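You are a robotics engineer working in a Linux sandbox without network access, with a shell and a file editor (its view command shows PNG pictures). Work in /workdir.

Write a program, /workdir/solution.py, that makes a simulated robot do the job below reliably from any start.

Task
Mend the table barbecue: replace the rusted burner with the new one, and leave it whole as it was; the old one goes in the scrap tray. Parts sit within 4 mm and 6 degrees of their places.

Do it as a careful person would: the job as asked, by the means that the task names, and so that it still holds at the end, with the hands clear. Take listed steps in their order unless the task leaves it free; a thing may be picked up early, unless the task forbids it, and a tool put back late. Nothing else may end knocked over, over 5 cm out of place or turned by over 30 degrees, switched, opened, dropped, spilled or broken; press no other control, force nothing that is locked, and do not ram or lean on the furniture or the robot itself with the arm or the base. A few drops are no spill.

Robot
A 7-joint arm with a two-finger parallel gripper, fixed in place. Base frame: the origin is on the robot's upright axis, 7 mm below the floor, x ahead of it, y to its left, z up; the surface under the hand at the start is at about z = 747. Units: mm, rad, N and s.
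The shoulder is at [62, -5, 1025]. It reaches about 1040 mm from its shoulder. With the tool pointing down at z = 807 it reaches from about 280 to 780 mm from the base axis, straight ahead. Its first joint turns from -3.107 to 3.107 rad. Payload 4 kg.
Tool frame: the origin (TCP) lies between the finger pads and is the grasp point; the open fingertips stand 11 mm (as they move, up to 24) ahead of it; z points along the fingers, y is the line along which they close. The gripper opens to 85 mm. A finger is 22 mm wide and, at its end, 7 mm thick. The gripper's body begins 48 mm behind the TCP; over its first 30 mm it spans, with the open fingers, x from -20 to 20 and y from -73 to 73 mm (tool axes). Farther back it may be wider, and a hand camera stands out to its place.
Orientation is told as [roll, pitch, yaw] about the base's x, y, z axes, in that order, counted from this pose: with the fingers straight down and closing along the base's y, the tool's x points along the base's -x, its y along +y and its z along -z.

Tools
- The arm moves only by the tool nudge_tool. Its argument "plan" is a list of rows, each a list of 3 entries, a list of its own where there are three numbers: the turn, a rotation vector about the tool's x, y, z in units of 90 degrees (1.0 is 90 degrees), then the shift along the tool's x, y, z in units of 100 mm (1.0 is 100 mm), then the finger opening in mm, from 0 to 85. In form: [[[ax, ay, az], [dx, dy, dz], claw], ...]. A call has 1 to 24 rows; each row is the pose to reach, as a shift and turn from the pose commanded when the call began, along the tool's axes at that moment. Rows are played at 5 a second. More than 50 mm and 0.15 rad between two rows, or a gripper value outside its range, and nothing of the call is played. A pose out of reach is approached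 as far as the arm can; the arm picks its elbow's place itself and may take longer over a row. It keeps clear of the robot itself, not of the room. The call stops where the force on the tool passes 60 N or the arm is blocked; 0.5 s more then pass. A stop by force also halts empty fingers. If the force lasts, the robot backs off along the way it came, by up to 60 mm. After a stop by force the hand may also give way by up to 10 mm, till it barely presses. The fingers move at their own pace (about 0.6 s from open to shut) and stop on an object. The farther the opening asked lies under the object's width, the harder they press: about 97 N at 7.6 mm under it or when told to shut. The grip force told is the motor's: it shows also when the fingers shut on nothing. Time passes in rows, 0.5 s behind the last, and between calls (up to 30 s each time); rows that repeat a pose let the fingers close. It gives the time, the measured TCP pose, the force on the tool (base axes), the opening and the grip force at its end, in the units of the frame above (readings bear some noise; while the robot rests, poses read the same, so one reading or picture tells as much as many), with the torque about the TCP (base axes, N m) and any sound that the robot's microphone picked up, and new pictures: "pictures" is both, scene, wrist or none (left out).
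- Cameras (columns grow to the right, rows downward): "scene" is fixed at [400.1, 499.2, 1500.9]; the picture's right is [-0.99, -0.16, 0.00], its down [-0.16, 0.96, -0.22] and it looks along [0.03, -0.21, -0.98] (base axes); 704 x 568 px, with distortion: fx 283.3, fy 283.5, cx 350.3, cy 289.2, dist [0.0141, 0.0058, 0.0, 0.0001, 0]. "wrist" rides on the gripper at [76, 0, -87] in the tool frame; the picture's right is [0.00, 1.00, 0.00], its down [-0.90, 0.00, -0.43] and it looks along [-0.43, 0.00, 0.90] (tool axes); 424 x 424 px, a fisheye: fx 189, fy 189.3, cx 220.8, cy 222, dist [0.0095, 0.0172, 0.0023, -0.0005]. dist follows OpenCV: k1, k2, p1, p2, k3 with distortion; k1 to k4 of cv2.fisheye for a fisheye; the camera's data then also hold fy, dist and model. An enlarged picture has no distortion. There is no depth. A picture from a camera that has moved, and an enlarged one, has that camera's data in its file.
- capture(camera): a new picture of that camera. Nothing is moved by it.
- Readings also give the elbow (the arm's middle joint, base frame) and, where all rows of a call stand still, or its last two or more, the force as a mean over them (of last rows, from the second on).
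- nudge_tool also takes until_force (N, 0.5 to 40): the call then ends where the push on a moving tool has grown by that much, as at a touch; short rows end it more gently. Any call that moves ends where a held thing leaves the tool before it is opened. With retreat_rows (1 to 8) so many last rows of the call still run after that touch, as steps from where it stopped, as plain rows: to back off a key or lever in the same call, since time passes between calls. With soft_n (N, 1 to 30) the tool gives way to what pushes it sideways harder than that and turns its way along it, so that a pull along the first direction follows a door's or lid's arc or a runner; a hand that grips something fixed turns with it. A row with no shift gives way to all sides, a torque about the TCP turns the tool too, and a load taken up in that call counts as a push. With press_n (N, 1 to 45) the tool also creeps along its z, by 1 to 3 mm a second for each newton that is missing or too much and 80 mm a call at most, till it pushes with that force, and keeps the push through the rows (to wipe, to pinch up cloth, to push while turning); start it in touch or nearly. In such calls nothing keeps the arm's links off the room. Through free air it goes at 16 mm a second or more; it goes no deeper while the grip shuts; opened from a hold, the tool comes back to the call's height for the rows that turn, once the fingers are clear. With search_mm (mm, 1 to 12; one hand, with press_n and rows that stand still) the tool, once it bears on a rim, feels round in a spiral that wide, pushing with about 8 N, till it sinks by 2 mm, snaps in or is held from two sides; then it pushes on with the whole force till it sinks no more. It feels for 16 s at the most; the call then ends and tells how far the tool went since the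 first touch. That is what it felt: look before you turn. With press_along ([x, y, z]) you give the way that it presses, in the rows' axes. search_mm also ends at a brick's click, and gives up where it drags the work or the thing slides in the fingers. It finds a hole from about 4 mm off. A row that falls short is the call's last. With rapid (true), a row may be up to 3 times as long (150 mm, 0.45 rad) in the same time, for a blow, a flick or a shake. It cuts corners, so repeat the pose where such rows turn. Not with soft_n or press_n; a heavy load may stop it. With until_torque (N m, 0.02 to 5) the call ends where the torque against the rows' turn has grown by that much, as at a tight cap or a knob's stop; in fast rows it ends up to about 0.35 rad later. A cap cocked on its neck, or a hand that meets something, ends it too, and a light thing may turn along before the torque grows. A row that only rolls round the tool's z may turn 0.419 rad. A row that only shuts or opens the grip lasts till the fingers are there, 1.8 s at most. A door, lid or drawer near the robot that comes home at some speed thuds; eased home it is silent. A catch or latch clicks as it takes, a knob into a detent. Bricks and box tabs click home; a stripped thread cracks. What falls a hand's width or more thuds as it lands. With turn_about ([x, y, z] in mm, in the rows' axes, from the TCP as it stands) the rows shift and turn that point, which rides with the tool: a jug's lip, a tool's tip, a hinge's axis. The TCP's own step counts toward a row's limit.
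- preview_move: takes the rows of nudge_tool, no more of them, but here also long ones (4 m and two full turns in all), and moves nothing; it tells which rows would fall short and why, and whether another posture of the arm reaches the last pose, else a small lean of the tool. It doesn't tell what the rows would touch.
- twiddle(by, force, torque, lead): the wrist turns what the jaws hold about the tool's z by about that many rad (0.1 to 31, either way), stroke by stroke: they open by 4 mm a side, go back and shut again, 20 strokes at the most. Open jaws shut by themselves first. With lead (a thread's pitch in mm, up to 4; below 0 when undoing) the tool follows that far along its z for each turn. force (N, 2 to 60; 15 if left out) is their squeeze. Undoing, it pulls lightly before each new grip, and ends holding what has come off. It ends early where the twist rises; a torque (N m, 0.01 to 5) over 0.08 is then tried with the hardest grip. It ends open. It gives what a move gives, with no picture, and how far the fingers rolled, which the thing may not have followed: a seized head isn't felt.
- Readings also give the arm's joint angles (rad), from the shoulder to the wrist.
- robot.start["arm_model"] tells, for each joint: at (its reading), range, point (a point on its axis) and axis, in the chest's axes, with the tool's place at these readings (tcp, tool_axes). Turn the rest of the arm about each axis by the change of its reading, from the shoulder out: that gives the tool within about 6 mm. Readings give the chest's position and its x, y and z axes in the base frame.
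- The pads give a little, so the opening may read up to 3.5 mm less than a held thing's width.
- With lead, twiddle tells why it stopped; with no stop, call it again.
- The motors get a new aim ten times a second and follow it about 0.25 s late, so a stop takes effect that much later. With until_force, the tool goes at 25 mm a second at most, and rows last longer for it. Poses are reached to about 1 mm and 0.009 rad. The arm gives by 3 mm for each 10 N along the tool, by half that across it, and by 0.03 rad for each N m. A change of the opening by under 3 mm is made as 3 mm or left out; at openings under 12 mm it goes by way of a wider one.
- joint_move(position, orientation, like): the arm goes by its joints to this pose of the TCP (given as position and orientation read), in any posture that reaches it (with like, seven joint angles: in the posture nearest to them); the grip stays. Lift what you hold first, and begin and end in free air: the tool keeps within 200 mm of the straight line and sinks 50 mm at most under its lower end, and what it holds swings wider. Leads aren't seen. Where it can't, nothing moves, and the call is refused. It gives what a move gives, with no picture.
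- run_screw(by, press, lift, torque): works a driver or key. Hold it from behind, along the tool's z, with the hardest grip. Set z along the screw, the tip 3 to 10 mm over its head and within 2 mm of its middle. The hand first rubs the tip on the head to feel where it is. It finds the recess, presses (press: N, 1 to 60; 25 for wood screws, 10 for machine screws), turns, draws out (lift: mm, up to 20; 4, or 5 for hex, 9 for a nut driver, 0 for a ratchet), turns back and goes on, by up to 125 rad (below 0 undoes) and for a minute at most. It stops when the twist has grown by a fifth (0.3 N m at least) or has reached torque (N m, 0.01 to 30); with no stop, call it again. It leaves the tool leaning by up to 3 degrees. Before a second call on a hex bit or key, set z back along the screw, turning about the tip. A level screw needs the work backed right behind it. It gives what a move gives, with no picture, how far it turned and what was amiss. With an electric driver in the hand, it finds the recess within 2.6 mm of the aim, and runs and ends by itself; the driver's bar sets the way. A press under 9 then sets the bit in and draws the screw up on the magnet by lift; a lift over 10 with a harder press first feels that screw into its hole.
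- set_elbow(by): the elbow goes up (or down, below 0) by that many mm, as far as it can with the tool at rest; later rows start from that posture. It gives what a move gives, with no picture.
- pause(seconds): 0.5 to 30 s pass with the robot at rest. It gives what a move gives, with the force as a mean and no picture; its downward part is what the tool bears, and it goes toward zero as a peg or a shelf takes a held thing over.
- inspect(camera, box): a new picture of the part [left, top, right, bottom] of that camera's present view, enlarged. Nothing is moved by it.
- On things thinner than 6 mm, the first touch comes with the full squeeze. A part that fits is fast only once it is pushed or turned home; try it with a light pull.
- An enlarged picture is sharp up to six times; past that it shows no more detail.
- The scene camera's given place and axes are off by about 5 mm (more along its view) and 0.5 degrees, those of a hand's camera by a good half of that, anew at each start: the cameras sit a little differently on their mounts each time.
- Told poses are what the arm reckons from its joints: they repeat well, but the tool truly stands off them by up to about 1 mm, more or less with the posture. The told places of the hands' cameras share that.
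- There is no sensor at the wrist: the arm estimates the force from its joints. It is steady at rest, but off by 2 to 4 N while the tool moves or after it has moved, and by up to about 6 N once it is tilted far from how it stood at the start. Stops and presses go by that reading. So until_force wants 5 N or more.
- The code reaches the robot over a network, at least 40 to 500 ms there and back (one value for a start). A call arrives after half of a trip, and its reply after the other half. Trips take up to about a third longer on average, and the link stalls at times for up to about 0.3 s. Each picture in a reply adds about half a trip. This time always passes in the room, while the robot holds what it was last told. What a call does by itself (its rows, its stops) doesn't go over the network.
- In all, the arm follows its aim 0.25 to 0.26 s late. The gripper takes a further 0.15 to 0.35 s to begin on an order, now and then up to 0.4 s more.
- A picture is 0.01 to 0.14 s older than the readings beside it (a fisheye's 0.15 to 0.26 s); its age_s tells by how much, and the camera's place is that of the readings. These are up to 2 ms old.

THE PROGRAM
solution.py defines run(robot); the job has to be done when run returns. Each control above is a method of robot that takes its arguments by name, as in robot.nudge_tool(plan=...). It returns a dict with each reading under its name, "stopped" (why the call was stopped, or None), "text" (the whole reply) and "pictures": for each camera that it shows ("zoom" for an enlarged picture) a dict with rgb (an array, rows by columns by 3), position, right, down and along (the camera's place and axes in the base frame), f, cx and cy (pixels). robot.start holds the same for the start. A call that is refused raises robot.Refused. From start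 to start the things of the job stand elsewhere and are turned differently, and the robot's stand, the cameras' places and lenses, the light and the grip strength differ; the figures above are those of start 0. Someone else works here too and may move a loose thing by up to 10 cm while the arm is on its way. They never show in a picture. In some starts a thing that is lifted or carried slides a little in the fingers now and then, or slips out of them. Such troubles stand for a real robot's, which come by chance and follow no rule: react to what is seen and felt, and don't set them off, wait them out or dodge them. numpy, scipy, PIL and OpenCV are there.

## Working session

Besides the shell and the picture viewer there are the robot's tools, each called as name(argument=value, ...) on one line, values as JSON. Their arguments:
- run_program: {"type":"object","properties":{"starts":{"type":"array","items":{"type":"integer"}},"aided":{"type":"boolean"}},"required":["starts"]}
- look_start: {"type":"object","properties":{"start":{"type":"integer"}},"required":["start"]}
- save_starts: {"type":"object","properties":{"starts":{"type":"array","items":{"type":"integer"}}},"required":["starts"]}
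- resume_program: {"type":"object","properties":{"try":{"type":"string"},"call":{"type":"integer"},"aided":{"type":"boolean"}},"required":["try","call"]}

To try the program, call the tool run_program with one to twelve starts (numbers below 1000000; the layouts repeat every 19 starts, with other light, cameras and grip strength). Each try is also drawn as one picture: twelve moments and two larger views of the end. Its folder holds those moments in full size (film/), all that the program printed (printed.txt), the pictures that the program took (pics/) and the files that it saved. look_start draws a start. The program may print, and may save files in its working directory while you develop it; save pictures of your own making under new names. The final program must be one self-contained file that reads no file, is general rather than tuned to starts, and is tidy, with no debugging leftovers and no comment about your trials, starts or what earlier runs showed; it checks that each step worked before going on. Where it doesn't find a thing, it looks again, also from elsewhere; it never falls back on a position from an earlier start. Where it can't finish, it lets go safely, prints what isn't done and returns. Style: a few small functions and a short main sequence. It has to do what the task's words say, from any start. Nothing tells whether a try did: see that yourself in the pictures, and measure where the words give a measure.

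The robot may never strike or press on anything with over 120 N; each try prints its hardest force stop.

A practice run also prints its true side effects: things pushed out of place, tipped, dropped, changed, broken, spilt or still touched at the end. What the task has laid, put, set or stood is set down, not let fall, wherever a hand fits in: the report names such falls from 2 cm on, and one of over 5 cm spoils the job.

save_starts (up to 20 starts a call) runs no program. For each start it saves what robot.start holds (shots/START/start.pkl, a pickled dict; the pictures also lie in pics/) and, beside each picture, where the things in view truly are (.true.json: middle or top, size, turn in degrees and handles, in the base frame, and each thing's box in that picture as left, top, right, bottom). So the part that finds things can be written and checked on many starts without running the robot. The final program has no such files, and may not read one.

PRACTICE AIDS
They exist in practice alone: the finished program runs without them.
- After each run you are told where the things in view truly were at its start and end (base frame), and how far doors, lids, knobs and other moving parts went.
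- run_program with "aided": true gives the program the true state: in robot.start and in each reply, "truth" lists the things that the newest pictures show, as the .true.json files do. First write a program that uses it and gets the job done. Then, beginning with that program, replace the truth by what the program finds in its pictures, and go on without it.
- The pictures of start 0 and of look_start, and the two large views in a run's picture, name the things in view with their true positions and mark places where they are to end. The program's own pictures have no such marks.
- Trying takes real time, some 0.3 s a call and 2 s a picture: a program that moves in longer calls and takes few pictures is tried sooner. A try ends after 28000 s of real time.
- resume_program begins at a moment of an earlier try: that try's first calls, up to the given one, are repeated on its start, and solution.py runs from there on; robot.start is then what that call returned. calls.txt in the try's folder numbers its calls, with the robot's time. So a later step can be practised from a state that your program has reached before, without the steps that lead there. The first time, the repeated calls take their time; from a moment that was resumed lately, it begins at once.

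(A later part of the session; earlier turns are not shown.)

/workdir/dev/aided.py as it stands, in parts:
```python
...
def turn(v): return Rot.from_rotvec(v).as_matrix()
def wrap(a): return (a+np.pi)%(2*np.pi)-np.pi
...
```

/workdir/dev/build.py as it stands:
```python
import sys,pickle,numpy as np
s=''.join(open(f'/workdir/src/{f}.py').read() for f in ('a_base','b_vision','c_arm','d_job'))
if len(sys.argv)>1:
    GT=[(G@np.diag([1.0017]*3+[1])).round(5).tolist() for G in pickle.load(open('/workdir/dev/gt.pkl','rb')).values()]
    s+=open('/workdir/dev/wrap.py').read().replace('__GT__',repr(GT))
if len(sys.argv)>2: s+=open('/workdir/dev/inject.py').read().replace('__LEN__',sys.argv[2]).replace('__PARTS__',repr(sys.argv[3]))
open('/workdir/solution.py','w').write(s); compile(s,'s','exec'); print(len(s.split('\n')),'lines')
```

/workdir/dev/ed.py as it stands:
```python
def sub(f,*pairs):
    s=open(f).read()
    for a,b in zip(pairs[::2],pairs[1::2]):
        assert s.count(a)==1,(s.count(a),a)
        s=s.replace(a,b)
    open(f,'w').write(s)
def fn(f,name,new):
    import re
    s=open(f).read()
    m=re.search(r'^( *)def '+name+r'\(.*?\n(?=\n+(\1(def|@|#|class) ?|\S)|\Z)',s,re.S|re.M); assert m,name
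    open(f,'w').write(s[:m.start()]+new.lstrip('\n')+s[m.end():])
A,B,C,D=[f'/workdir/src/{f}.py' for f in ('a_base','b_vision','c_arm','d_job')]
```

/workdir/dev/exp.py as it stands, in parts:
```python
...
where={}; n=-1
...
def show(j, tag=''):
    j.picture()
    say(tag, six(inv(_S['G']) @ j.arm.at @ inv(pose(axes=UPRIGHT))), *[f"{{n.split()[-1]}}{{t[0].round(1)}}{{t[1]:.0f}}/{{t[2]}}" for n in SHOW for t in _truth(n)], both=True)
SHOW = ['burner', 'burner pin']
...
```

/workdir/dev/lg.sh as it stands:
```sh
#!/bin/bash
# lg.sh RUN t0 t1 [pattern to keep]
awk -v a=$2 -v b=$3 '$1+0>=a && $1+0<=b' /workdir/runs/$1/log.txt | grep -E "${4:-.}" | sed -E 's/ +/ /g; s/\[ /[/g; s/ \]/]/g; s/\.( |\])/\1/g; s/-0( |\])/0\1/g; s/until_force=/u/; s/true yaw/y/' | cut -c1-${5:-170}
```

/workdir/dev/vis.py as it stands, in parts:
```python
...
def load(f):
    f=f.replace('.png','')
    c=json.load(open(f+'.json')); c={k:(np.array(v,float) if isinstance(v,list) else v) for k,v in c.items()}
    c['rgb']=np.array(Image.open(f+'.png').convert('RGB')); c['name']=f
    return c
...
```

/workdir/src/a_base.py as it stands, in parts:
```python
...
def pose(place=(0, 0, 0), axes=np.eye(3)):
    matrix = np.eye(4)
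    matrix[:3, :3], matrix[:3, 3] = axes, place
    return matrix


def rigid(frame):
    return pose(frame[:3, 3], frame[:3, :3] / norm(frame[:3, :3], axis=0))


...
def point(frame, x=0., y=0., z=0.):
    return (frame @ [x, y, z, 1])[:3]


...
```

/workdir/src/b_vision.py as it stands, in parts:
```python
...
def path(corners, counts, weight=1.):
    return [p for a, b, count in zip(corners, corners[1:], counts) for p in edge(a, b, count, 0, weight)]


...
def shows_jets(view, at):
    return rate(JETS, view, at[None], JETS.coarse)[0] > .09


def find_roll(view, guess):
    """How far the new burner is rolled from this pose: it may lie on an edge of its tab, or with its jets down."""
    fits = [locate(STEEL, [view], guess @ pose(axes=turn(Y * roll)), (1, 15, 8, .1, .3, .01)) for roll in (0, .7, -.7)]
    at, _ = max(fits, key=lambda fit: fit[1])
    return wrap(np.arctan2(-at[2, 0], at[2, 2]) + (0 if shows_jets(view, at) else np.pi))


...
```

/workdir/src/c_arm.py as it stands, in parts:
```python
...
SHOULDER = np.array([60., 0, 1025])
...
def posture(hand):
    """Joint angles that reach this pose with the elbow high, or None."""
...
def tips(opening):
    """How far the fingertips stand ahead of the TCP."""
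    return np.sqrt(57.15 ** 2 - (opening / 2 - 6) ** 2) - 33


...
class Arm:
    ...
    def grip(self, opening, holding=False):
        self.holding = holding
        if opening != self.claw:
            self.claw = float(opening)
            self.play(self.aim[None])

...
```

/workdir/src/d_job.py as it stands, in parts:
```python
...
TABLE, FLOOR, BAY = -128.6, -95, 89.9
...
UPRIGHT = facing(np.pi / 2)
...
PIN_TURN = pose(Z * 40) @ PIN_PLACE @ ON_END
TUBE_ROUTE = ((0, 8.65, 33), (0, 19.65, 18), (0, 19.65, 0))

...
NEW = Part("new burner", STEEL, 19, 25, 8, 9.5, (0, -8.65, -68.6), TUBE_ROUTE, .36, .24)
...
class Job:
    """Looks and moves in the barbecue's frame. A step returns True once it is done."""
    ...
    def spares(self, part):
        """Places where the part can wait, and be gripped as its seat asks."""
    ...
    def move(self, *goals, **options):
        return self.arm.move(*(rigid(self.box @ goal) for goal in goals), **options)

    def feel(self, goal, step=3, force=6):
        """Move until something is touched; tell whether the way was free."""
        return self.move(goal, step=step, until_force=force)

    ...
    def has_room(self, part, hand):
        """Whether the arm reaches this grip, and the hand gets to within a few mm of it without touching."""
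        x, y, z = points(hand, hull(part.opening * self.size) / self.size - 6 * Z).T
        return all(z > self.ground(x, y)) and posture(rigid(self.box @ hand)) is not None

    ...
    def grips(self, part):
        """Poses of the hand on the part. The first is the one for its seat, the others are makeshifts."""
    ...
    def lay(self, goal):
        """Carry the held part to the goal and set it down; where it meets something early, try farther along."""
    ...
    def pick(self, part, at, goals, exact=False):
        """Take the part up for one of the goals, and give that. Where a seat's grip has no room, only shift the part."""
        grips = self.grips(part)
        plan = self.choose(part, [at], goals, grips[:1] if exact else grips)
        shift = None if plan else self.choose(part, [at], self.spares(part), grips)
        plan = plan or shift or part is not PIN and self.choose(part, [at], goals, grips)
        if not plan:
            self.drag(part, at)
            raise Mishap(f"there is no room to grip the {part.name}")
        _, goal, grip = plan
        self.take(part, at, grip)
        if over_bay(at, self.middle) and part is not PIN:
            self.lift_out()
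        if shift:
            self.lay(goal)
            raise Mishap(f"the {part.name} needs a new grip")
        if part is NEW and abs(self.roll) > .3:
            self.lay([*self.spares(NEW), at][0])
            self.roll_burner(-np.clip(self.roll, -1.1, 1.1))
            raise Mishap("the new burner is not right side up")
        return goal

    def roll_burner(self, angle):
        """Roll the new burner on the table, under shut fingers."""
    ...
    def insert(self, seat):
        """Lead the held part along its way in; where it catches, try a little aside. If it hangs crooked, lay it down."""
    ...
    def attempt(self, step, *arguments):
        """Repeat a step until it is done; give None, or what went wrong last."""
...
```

```bash
cd /workdir; dev/lg.sh 048_start112 340 470 'STEEL|MISH|STOP|released|o 0\.|press' 150 | grep -v "0000 "; dev/lg.sh 048_start112 470 1200 'STEEL \[[0-9]+, [0-9]+\] 1500|press' 150 | head -14
```

```text
 367.8 STEEL [2] 1500 0.24 [298.2 -3.9 -122 -0.3 -9.3 178.1] ERR [2.3 -3.9 -2.7] y -1.3 tilt 138 0.2s
 367.8 STEEL [2] 1500 0.24 [297.3 -3.1 -125.8 -11.7 -3.1 178.5] ERR [1.4 -3.1 -6.5] y -1.3 tilt 138 0.1s
 367.8 STEEL [2] 1500 0.26 [297.5 -1.7 -124.5 -46.8 0.4 172.9] ERR [1.5 -1.6 -5.1] y -1.3 tilt 138 0.1s
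 367.8 STEEL [2] 1500 0.29 [297.7 1.5 -116.8 63.7 0.7 165.7] ERR [1.8 1.5 2.5] y -1.3 tilt 138 0.1s
 375.2 > [262 0.2 -102.7 0.3 0 180] F [-2 -1 -1] M [0.2 -0.2 -0.2] o 19.6 g76 STOP u5 
 378.6 released
 382.7 > [256.7 49.8 -74 0.1 0 180] F [-1 1 0] M [-0.1 0.1 -0.4] o 0.0 g61 
 385.5 > [256.8 49.8 -86.3 0.1 0 180] F [-1 -1 2] M [0.2 -0.2 -0.2] o 0.0 g60 STOP u5 
 389.2 > [276.7 51.2 -86 0.3 -0.2 180] F [-3 -1 6] M [0.1 -0.2 -0.2] o 0.0 g61 press_n=6 
 389.2 MISHAP fit new burner : the new burner is not right side up
 392.9 > [276.7 50.3 127.2 0.1 -0.2 180] F [-1 -1 1] M [0.2 -0.2 -0.2] o 0.0 g61 
 403.4 > [336.4 -68.5 130.2 0 0.1 -0.3] F [0 0 1] M [0.2 -0.1 0] o 0.0 g61 
 405.2 > [335.4 -69.3 61.8 0 0.1 0.2] F [-1 -2 0] M [0.4 0 -0.2] o 0.0 g61 
 409.2 STEEL [3, 4] 3000 0.29 [278.4 0.3 -119.3 0.3 -1 177.6] ERR [1.4 0.3 0] y -2.3 tilt 139 0.4s
 409.2 STEEL [3, 4] 1500 0.29 [278.4 0.8 -119.1 0 0 177.7] ERR [1.4 0.8 0.2] y -2.3 tilt 139 0.2s
 437.4 STEEL [5] 1500 0.26 [279.5 -2.8 -123 0 -8.8 176.9] ERR [1.5 -2.9 -3.7] y -2.3 tilt 139 0.2s
 437.4 STEEL [5] 1500 0.25 [279.3 -2.3 -126.1 -3.1 -4.9 177.1] ERR [1.3 -2.4 -6.7] y -2.3 tilt 139 0.1s
 437.4 STEEL [5] 1500 0.27 [279.6 0.7 -119.4 -51.4 -0.5 169] ERR [1.6 0.5 -0.1] y -2.3 tilt 139 0.1s
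 437.4 STEEL [5] 1500 0.31 [279.3 2.4 -117.7 63.3 0 164.7] ERR [1.3 2.3 1.6] y -2.3 tilt 139 0.1s
 444.3 > [261.9 1 -103.1 -0.4 -0.2 179.8] F [1 -1 -2] M [0.2 0.1 -0.3] o 19.6 g72 STOP u5 
 448.3 released
 452.5 > [256.1 49.9 -74.4 0.4 0.3 179.8] F [-3 0 0] M [0.2 -0.5 -0.3] o 0.0 g60 
 455.6 > [257.2 51 -86.1 0.4 0.3 179.8] F [-3 -1 2] M [0.3 -0.4 -0.3] o 0.0 g60 STOP u5 
 459.3 > [277.2 50.7 -86 0.4 0.3 179.8] F [-3 1 5] M [0.2 -0.3 -0.2] o 0.0 g60 press_n=6 
 459.3 MISHAP fit new burner : the new burner is not right side up
 463.2 > [276.8 49.9 127.9 0.2 -0.2 179.9] F [-2 -2 2] M [0.5 -0.3 -0.2] o 0.0 g60 
 479.8 STEEL [6, 7] 1500 0.29 [278.4 0 -119.1 0 0 177.3] ERR [1.3 1 0.2] y -2.3 tilt 139 0.2s
 529.5 > [277.2 51.5 -86 0 0 -179.7] F [-4 -1 7] M [0.2 -0.2 -0.3] o 0.0 g62 press_n=6 
 552.6 STEEL [10, 11] 1500 0.27 [280 1.2 -119.1 0 0 178.3] ERR [1.9 2.1 0.2] y -1.3 tilt 139 0.2s
 602.5 > [276.8 51.6 -86.1 -0.3 0 180] F [-4 -3 5] M [0.3 -0.3 -0.2] o 0.0 g60 press_n=6 
 622.5 STEEL [13, 14] 1500 0.28 [280.5 2.1 -119.1 0 0 178.9] ERR [1.6 0.9 0.2] y -1.3 tilt 139 0.3s
 673.1 > [277.2 51.4 -86.3 0 0 -179.8] F [-2 1 5] M [-0.2 -0.1 -0.3] o 0.0 g61 press_n=6 
 693.1 STEEL [16, 17] 1500 0.30 [281.4 0.9 -119.1 0 0 178.4] ERR [1.3 1.6 0.2] y -1.3 tilt 139 0.2s
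 743.1 > [277.4 52 -86.2 0.2 -0.2 -179.9] F [-3 0 5] M [0.1 -0.3 -0.3] o 0.0 g59 press_n=6 
 763.2 STEEL [19, 20] 1500 0.30 [280.3 0.3 -119.1 0 0 178.6] ERR [1.2 1.1 0.2] y -1.3 tilt 139 0.3s
 814.0 > [276.4 51.2 -86.3 0 0 -179.8] F [-5 -1 7] M [0.1 -0.4 -0.4] o 0.0 g60 press_n=6 
 835.6 STEEL [23, 24] 1500 0.29 [278.6 1 -119.1 0 0 177.8] ERR [2.5 2.1 0.2] y -2.3 tilt 139 0.2s
 886.1 > [276.9 51.7 -86 -0.6 0 -179.9] F [-4 -1 6] M [0.2 -0.2 -0.3] o 0.0 g60 press_n=6 
 906.4 STEEL [26, 27] 1500 0.27 [278.3 -2.2 -119.1 0 0 176.8] ERR [2 0.9 0.2] y -3.3 tilt 139 0.2s
 956.4 > [276.6 52 -86.2 0.4 0.2 -179.7] F [-4 1 6] M [0 -0.4 -0.3] o 0.0 g60 press_n=6 
```

```bash
cd /workdir; grep -E " 3(78|82|85|89)\.[0-9] s" runs/048_start112/calls.txt; cat > /tmp/body.py <<'EOF'
SHOW[:] = ['burner']
at = pose((262, 0, TABLE + 9.5), turn(Z * np.pi))
def st(t): show(j, f"{t} {(rigid(j.box)[:3,:3].T @ j.arm.reply['contact_force']).round(0)}")
stroke = -21
top = at @ pose((-stroke / 4, -100, NEW.rest + tips(0) / j.size), UPRIGHT)
j.feel(pose(Z * 12) @ top, 10, 10)
j.arm.grip(0)
j.feel(pose(Z * -7) @ top, 1.5, 5); st('touch')
for k in range(6):
    j.move(pose(X * 4) @ j.hand, step=1.5, press_n=4); st(k)
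j.move(pose(Z * 15) @ j.hand, step=2); st('up')
EOF
python3 dev/exp.py 047_start112 31 None /tmp/body.py
```

```text
174 378.6 s nudge_tool
176 382.7 s nudge_tool
177 385.5 s nudge_tool
178 389.2 s nudge_tool
1175 lines
```

resume_program(try="048_start112", call=176, aided=true)

```text
start 112: the program ran to its end; ended at 409 s after 20 calls; force stops 0; side effects: none; picture: runs/049_start112/film.png
truly, at the start (base frame, mm): burner middle [493.0, 159.0, 794.0], turned -96.0 degrees; burner middle [511.0, -163.0, 743.0], turned 91.0 degrees; flame tent middle [502.0, 158.0, 828.0], turned -96.0 degrees; flame tent middle [484.0, -22.0, 828.0], turned -96.0 degrees; wire grate middle [502.0, 158.0, 848.0], turned -96.0 degrees; wire grate middle [484.0, -22.0, 848.0], turned -96.0 degrees; scrap top [499.0, -340.0, 737.0], turned -97.0 degrees; table barbecue middle [487.0, 69.0, 798.0], turned -96.0 degrees; second barbecue dial middle [325.0, -6.0, 795.0], turned to 0.0 degrees (shut 0.0, open 90.0); first barbecue dial middle [343.0, 174.0, 795.0], turned to 0.0 degrees (shut 0.0, open 90.0)
truly, at the end (base frame, mm): burner middle [493.0, 159.0, 794.0], turned -96.0 degrees; burner middle [466.0, -201.0, 743.0], turned -100.0 degrees; flame tent middle [502.0, 158.0, 828.0], turned -96.0 degrees; flame tent middle [503.0, 164.0, 879.0], turned -64.0 degrees; wire grate middle [502.0, 158.0, 848.0], turned -96.0 degrees; wire grate middle [502.0, 158.0, 861.0], turned -96.0 degrees; burner pin middle [420.0, 394.0, 741.0], turned 82.0 degrees; rusted burner middle [500.0, -339.0, 747.0], turned -97.0 degrees; scrap top [499.0, -340.0, 737.0], turned -97.0 degrees; second barbecue dial middle [325.0, -6.0, 795.0], turned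 to 0.0 degrees (shut 0.0, open 90.0); table barbecue middle [487.0, 69.0, 798.0], turned -96.0 degrees; first barbecue dial middle [343.0, 174.0, 795.0], turned to 0.0 degrees (shut 0.0, open 90.0); scrap tray middle [499.0, -340.0, 751.0], turned -97.0 degrees
truly, parts that move: second barbecue dial turns from 0 (shut) to 90 (open) degrees: 0 at the start, 0 to 0 on the way, 0 at the end; first barbecue dial turns from 0 (shut) to 90 (open) degrees: 0 at the start, 0 to 0 on the way, 0 at the end
389 touch [-1. -1.  0.] [ 256.4   98.8  -85.8   -0.2   -0.  -179.8] burner[ 261.1   -0.6 -119.3]-0/139
390 0 [-2. -1.  4.] [ 259.3   99.   -86.    -0.3    0.2 -179.8] burner[ 262.1   -0.5 -119.3]-0/135
392 1 [-3. -2.  4.] [ 263.3   99.3  -85.9   -0.3   -0.  -179.8] burner[ 264.1   -0.3 -119.3]-1/135
393 2 [-2. -2.  5.] [ 266.4   99.2  -86.    -0.3   -0.  -179.8] burner[ 266.1   -0.1 -119.3]-2/135
395 3 [-1.  0.  6.] [ 272.    98.7  -86.2   -0.3   -0.  -179.8] burner[ 268.1   -0.9 -119.3]-4/135
396 4 [-1. -2.  4.] [ 276.3   98.9  -85.7   -0.2   -0.  -179.9] burner[ 268.1   -0.9 -119.3]-4/138
398 5 [-2. -2.  4.] [ 279.8   98.4  -86.1   -0.3   -0.  -179.8] burner[ 269.     0.2 -119.3]-4/135
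401 up [-0. -1.  2.] [ 279.5   98.3  -71.5   -0.2   -0.  -179.8] burner[ 268.     0.1 -119.3]-4/139
408 END grate[-90   0  -2]-0/0 tent[-96   0  15]32/0 burner[ 268    0 -119]-4/139 pin[-314 -104 -121]178/90 burner[ 401   47 -115]-1/0 tray[ 402   46 -111]-1/0
```

```bash
cd /workdir; cat > /tmp/t4.py <<'EOF'
import sys; sys.path.insert(0,'/workdir/dev')
from Q import *
G=pickle.load(open('/workdir/dev/gt.pkl','rb'))
class R: start=pickle.load(open('/workdir/shots/0/start.pkl','rb'))
for k,g in G.items():
    j=Job(R); j.box=g; grip=j.grips(NEW)[0]; out=''
    for y,yaw in ((105,0),(80,.35),(80,-.35)):
      for lean in (1.0,1.1,1.2):
        for s in (1,-1):
            goal=pose((88,y,8),turn(Z*yaw)@turn(X*lean)@turn(Z*s*np.pi/2)); h=goal@grip
            out+='Y' if j.has_room(NEW,h) else '.' if posture(rigid(g@h)) is None else 'x'
        out+=' '
      out+='| '
    print(k,point(inv(g),*SHOULDER).round(),out,[j.has_room(NEW,pose((88,105,8),turn(Z*s*np.pi/2))@grip) for s in (1,-1)])
EOF
python3 /tmp/t4.py
```

```text
0 [ 261. -559.  174.] YY YY YY | YY YY YY | YY YY xx |  [True, True]
1 [ 260. -557.  152.] YY YY YY | YY YY YY | YY YY YY |  [False, False]
2 [ 357. -498.  181.] YY YY YY | YY YY YY | YY YY xx |  [True, True]
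3 [ 269. -555.  149.] YY YY YY | YY YY YY | YY YY YY |  [False, False]
4 [ 169. -586.  165.] YY YY YY | YY YY YY | YY YY xx |  [True, True]
5 [ 329. -465.  149.] YY YY YY | YY YY YY | YY YY YY |  [True, True]
6 [ 297. -369.  147.] YY YY YY | .. .. .. | YY YY YY |  [True, True]
7 [ 227. -389.  153.] YY .. .. | .. .. .. | YY YY YY |  [True, True]
8 [ 206. -531.  152.] YY YY YY | YY YY YY | YY YY YY |  [True, True]
9 [ 196. -538.  139.] YY YY YY | YY YY YY | YY YY YY |  [False, False]
10 [ 157. -380.  152.] .. .. .. | .. .. .. | YY .. .. |  [True, True]
11 [ 200. -554.  169.] YY YY YY | YY YY YY | YY YY xx |  [True, True]
12 [ 253. -429.  161.] YY YY YY | .. .. .. | YY YY YY |  [True, True]
13 [ 273. -615.  180.] YY YY YY | YY YY YY | YY YY xx |  [False, False]
14 [ 184. -332.  131.] .. .. .. | .. .. .. | YY YY YY |  [True, True]
15 [ 167. -562.  159.] YY YY YY | YY YY YY | YY YY YY |  [True, True]
16 [ 203. -478.  162.] YY YY YY | YY YY YY | YY YY YY |  [True, True]
17 [ 110. -421.  160.] YY .. .. | YY .. .. | YY YY YY |  [True, True]
18 [ 288. -389.  172.] YY YY YY | .. .. .. | YY YY YY |  [True, True]
```

```bash
cd /workdir/dev && cat > /tmp/e5.py <<'EOF'
import sys; sys.path.insert(0,'/workdir/dev')
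from ed import *
sub(B,'''    return wrap(np.arctan2(-at[2, 0], at[2, 2]) + (0 if shows_jets(view, at) else np.pi))
''','''    return wrap(np.arcsin((inv(guess) @ at)[0, 2]) + (0 if shows_jets(view, at) else np.pi))
''')
sub(D,'''            self.lay([*self.spares(NEW), at][0])
            self.roll_burner(-np.clip(self.roll, -1.1, 1.1))
''','''            self.right_burner()
''','''TUBE_ROUTE = ''','''ACROSS_BAY = pose((0, 55, 8), turn(Z * -.35))
TUBE_ROUTE = ''')
fn(D,'roll_burner','''
    def right_burner(self):
        """Turn the held burner jets up as far as the hand can, and lay it across the bay to roll level on its tab."""
        place, across = pose(X * self.middle) @ ACROSS_BAY, pose(axes=turn(Z * np.sign(self.roll) * np.pi / 2))
        self.lay(place @ pose(axes=turn(X * min(abs(self.roll), 1.1))) @ across)
        self.move(self.hand @ pose(Z * -25), step=6)
        self.where[NEW] = place @ across
''')
EOF
python3 /tmp/e5.py; cd ..; sed -i 's/((105,0),(80,.35),(80,-.35))/((55,-.35),(55,-.42))/; s/pose((88,105,8),turn(Z\*s\*np.pi\/2))/pose((88,55,8),turn(Z*(s*np.pi\/2-.35)))/; s/(1.0,1.1,1.2)/(.7,1.1)/' /tmp/t4.py; python3 /tmp/t4.py | grep -E "\.\. |x|False"
cat > /tmp/body.py <<'EOF'
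j.where[NEW] = pose((270, 0, TABLE + 9.5), turn(Z * np.pi))
SHOW[:] = ['burner']
j.attempt(j.fit, NEW)
EOF
python3 dev/exp.py 047_start112 31 None /tmp/body.py
```

```text
10 [ 157. -380.  152.] YY .. | YY .. |  [True, True]
14 [ 184. -332.  131.] YY .. | YY YY |  [True, True]
17 [ 110. -421.  160.] YY .. | YY YY |  [True, True]
1173 lines
```

resume_program(try="047_start112", call=152, aided=true)

```text
start 112: the program ran to its end; ended at 846 s after 230 calls; force stops 0; side effects: none; picture: runs/050_start112/film.png
truly, at the start (base frame, mm): burner middle [493.0, 159.0, 794.0], turned -96.0 degrees; burner middle [511.0, -163.0, 743.0], turned 91.0 degrees; flame tent middle [502.0, 158.0, 828.0], turned -96.0 degrees; flame tent middle [484.0, -22.0, 828.0], turned -96.0 degrees; wire grate middle [502.0, 158.0, 848.0], turned -96.0 degrees; wire grate middle [484.0, -22.0, 848.0], turned -96.0 degrees; scrap top [499.0, -340.0, 737.0], turned -97.0 degrees; table barbecue middle [487.0, 69.0, 798.0], turned -96.0 degrees; second barbecue dial middle [325.0, -6.0, 795.0], turned to 0.0 degrees (shut 0.0, open 90.0); first barbecue dial middle [343.0, 174.0, 795.0], turned to 0.0 degrees (shut 0.0, open 90.0)
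truly, at the end (base frame, mm): burner middle [493.0, 155.0, 794.0], turned -96.0 degrees; burner middle [538.0, -27.0, 877.0], turned 84.0 degrees; flame tent middle [502.0, 154.0, 828.0], turned -96.0 degrees; flame tent middle [503.0, 160.0, 879.0], turned -64.0 degrees; wire grate middle [502.0, 154.0, 848.0], turned -96.0 degrees; wire grate middle [503.0, 154.0, 861.0], turned -96.0 degrees; burner pin middle [420.0, 394.0, 741.0], turned 82.0 degrees; rusted burner middle [500.0, -339.0, 747.0], turned -97.0 degrees; scrap top [499.0, -340.0, 737.0], turned -97.0 degrees; second barbecue dial middle [325.0, -11.0, 795.0], turned to 0.0 degrees (shut 0.0, open 90.0); table barbecue middle [487.0, 64.0, 798.0], turned -96.0 degrees; first barbecue dial middle [343.0, 169.0, 795.0], turned to 0.0 degrees (shut 0.0, open 90.0); scrap tray middle [499.0, -340.0, 751.0], turned -97.0 degrees
truly, parts that move: second barbecue dial turns from 0 (shut) to 90 (open) degrees: 0 at the start, 0 to 0 on the way, 0 at the end; first barbecue dial turns from 0 (shut) to 90 (open) degrees: 0 at the start, 0 to 0 on the way, 0 at the end
391 MISHAP fit new burner : the new burner is not right side up
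458 MISHAP fit new burner : the fingers missed the new burner
492 MISHAP fit new burner : something is in the way to the new burner
560 MISHAP fit new burner : the fingers missed the new burner
773 MISHAP fit new burner : something is in the way to the new burner
842 fit new burner x 12
846 END grate[-86   1  -2]-0/0 tent[-92   1  15]32/0 burner[89 54 14]180/91 pin[-314 -104 -121]178/90 burner[ 401   47 -115]-1/0 tray[ 402   46 -111]-1/0
```

```bash
cd /workdir; dev/lg.sh 050_start112 366 495 '.' 150 | grep -v "0000 " | grep -v swing | head -50; python3 dev/Q.py "050_start112:3,4,5" 3 1.3
```

```text
 366.2 > [296.5 1.8 -103 -0.2 0.2 178.7] F [-2 -1 1] M [0.3 -0.2 -0.2] o 25.6 u6 
 367.5 > [296.4 1.7 -102.9 -0.2 0.2 178.7] F [-3 -1 4] M [-0.1 -0.2 -0.2] o 19.6 g77 
 367.5 STEEL [2] 1500 0.27 [297.5 -3 -122.7 -0.4 -10.1 178.2] ERR [1.5 -2.9 -3.3] y -1.3 tilt 139 0.2s
 367.5 STEEL [2] 1500 0.26 [297.2 -2.1 -125.8 -12.8 -4.4 178.1] ERR [1.2 -2.1 -6.5] y -1.3 tilt 139 0.1s
 367.5 STEEL [2] 1500 0.30 [297.2 -0.2 -125.2 -55 0.6 169.9] ERR [1.3 -0.2 -5.9] y -1.3 tilt 139 0.1s
 367.5 STEEL [2] 1500 0.34 [296.2 2.4 -121.2 66.5 3.3 164.5] ERR [0.3 2.4 -1.8] y -1.3 tilt 139 0.1s
 373.9 > [206.3 24.5 45.6 26.1 9.4 -78.1] F [-2 1 -2] M [0 -0.3 -0.4] o 19.6 g76 
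 380.3 > [81.4 56.8 45 39.8 -50.7 57.2] F [-2 1 -1] M [-0.1 -0.3 -0.6] o 19.6 g77 
 381.1 > [76.4 57.3 45.3 38.4 -54.9 62.1] F [-3 1 -2] M [-0.2 -0.1 -0.6] o 19.6 g77 
 381.1 STEEL [3] 1500 0.13 [78 69.5 38.2 36.5 -55.9 60.7] ERR [-3.8 0.4 0.9] y 65.7 tilt 72 0.2s
 381.1 STEEL [3] 1500 0.13 [114.7 57.1 36.9 38.6 -55.7 63.8] ERR [32.9 -12 -0.4] y 65.7 tilt 72 0.1s
 381.1 STEEL [3] 1500 0.16 [80.4 67 39.5 15.9 -20.4 68.9] ERR [-1.4 -2.1 2.2] y 65.7 tilt 72 0.1s
 381.1 STEEL [3] 1500 0.17 [80.3 69.7 38.8 58.6 -86.9 48.4] ERR [-1.5 0.6 1.5] y 65.7 tilt 72 0.1s
 384.9 > [86.1 41 25.9 38.3 -54.8 62.6] F [-3 0 -1] M [-0.2 -0.2 -0.6] o 19.6 g77 u8 
 386.4 > [85.4 41.8 24.5 38.8 -54.4 62.1] F [-3 -1 0] M [0.1 -0.1 -0.7] o 19.6 g77 STOP u5 
 387.2 > [86 41.5 25.3 38.5 -54.5 62.3] F [-2 -1 1] M [0.2 0 -0.6] o 19.6 g76 
 388.5 > [85.6 41.4 24 38 -54.6 62.6] F [-4 -1 -1] M [-0.1 -0.4 -0.8] o 25.6 
 390.1 > [81.8 33.2 29.9 38 -54.4 62.2] F [-2 0 0] M [-0.1 -0.1 -0.7] o 25.2 out of reach, approached as far as the arm can: row 3 (row 3: joint 4, 6 
 390.1 released
 391.2 > [78.4 29.6 32.3 38.1 -54.5 62.3] F [-2 1 0] M [0 -0.1 -0.6] o 25.2 out of reach, approached as far as the arm can: row 2 (row 2: joint 4, 6 a
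 391.2 MISHAP fit new burner : the new burner is not right side up
 392.9 STEP fit new burner 2
 394.7 > [78.9 29.4 129.9 38.1 -54.5 62.3] F [-2 1 1] M [-0.2 -0.2 -0.6] o 25.2 
 401.1 > [155.8 -6.9 130.1 0 0.1 -0.1] F [-2 -1 -1] M [0.2 -0.2 -0.3] o 25.2 
 402.8 > [157 -6.6 95.2 -0.1 0.1 0] F [0 0 1] M [0.1 0 0.1] o 25.2 
 404.3 > [156.1 -7 95.1 0 0.1 0] F [0 -1 1] M [0.1 0 0] o 85.2 
 406.5 > [86.2 -7.2 94.9 0.3 -0.3 0.1] F [-3 -2 0] M [0.3 -0.5 -0.3] o 85.2 
 406.5 STEEL [4, 5] 3000 0.17 [86.7 57 10.4 -3 -1.9 66.4] ERR [-3.5 2 -3.1] y 179.7 tilt 91 0.4s
 412.0 > [164 24.7 62 0.1 0 0.1] F [-2 -2 0] M [0.4 -0.3 -0.1] o 85.2 
 414.2 > [93.2 24.3 61.6 0.1 -0.3 0.1] F [-1 0 1] M [-0.1 -0.1 -0.2] o 85.2 
 414.2 STEEL [6, 7] 3000 0.10 [119 87.6 -85 -1.1 -0.6 66] ERR [28.8 32.6 -98.5] y 179.7 tilt 91 0.4s
 420.2 > [307.7 -11.1 61.8 0.1 0 0.1] F [-3 -1 1] M [0.3 -0.4 -0.2] o 85.2 
 422.4 > [237.3 -11.1 62.6 -0.2 0.1 -0.3] F [-1 -2 1] M [0.4 -0.1 -0.1] o 85.2 
 422.4 STEEL [8, 9] 3000 0.01 [275.6 78.7 -119.6 0.4 0 36.5] ERR [185.4 23.7 -133.1] y 179.7 tilt 91 0.4s
 422.4 STEEL [8, 9] 1500 0.11 [108.9 176.4 -119.1 0 0 90.1] ERR [18.7 121.4 -132.6] y 179.7 tilt 91 0.2s
 429.3 > [-122.8 -9.7 94.8 -0.3 -0.1 0] F [-1 1 2] M [-0.1 -0.3 -0.2] o 85.2 
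 431.5 > [-52.8 -9 95.8 -0.2 0.4 0.3] F [-2 0 1] M [0.1 -0.4 -0.2] o 85.2 
 431.5 STEEL [10, 11] 3000 0.20 [-45.2 51.5 5.3 0.3 0.2 53.2] ERR [-135.4 -3.4 -8.2] y 179.7 tilt 91 0.4s
 436.9 > [-112.9 56.6 94.5 0 -0.3 -0.1] F [-3 -1 0] M [0.2 -0.3 -0.2] o 85.2 
 439.1 > [-43.8 55.2 94.3 0 0 0.2] F [-3 -1 1] M [0.2 -0.4 -0.1] o 85.2 
 439.1 STEEL [12, 13] 3000 0.26 [-46 124 13.8 1.1 1.3 91.1] ERR [-136.2 69.1 0.3] y 179.7 tilt 91 0.4s
 443.7 > [-46 54.9 130.2 0.1 -0.1 -0.1] F [-1 -1 0] M [0.2 -0.2 -0.3] o 85.2 
 449.4 > [-44.9 124.6 130.1 1 1.5 91.1] F [0 1 2] M [0.1 0 -0.3] o 85.2 
 451.3 > [-45.1 123.4 62.8 1.3 1.1 91.1] F [-1 -3 1] M [0.5 0 -0.2] o 85.2 
 453.0 > [-45 123.5 61.9 1.2 1 91.1] F [-1 -2 0] M [0.3 -0.1 -0.2] o 25.6 
 454.4 > [-45.6 124.5 47.6 1.2 1 91.1] F [-1 -1 0] M [0.3 -0.2 -0.2] o 25.6 u10 
 456.5 > [-45.7 124.2 29.2 1.2 1.7 91.1] F [-2 -1 1] M [0.3 -0.2 -0.2] o 25.6 u6 
 457.8 > [-45.6 123.9 29.5 1.2 1.7 91.1] F [-2 -1 1] M [0.4 -0.2 -0.2] o 9.2 
 457.8 MISHAP fit new burner : the fingers missed the new burner
 460.7 > [-45.6 123.9 29.5 1.2 1.7 91.1] F [-2 -1 1] M [0.4 -0.2 -0.2] o 25.2 
```

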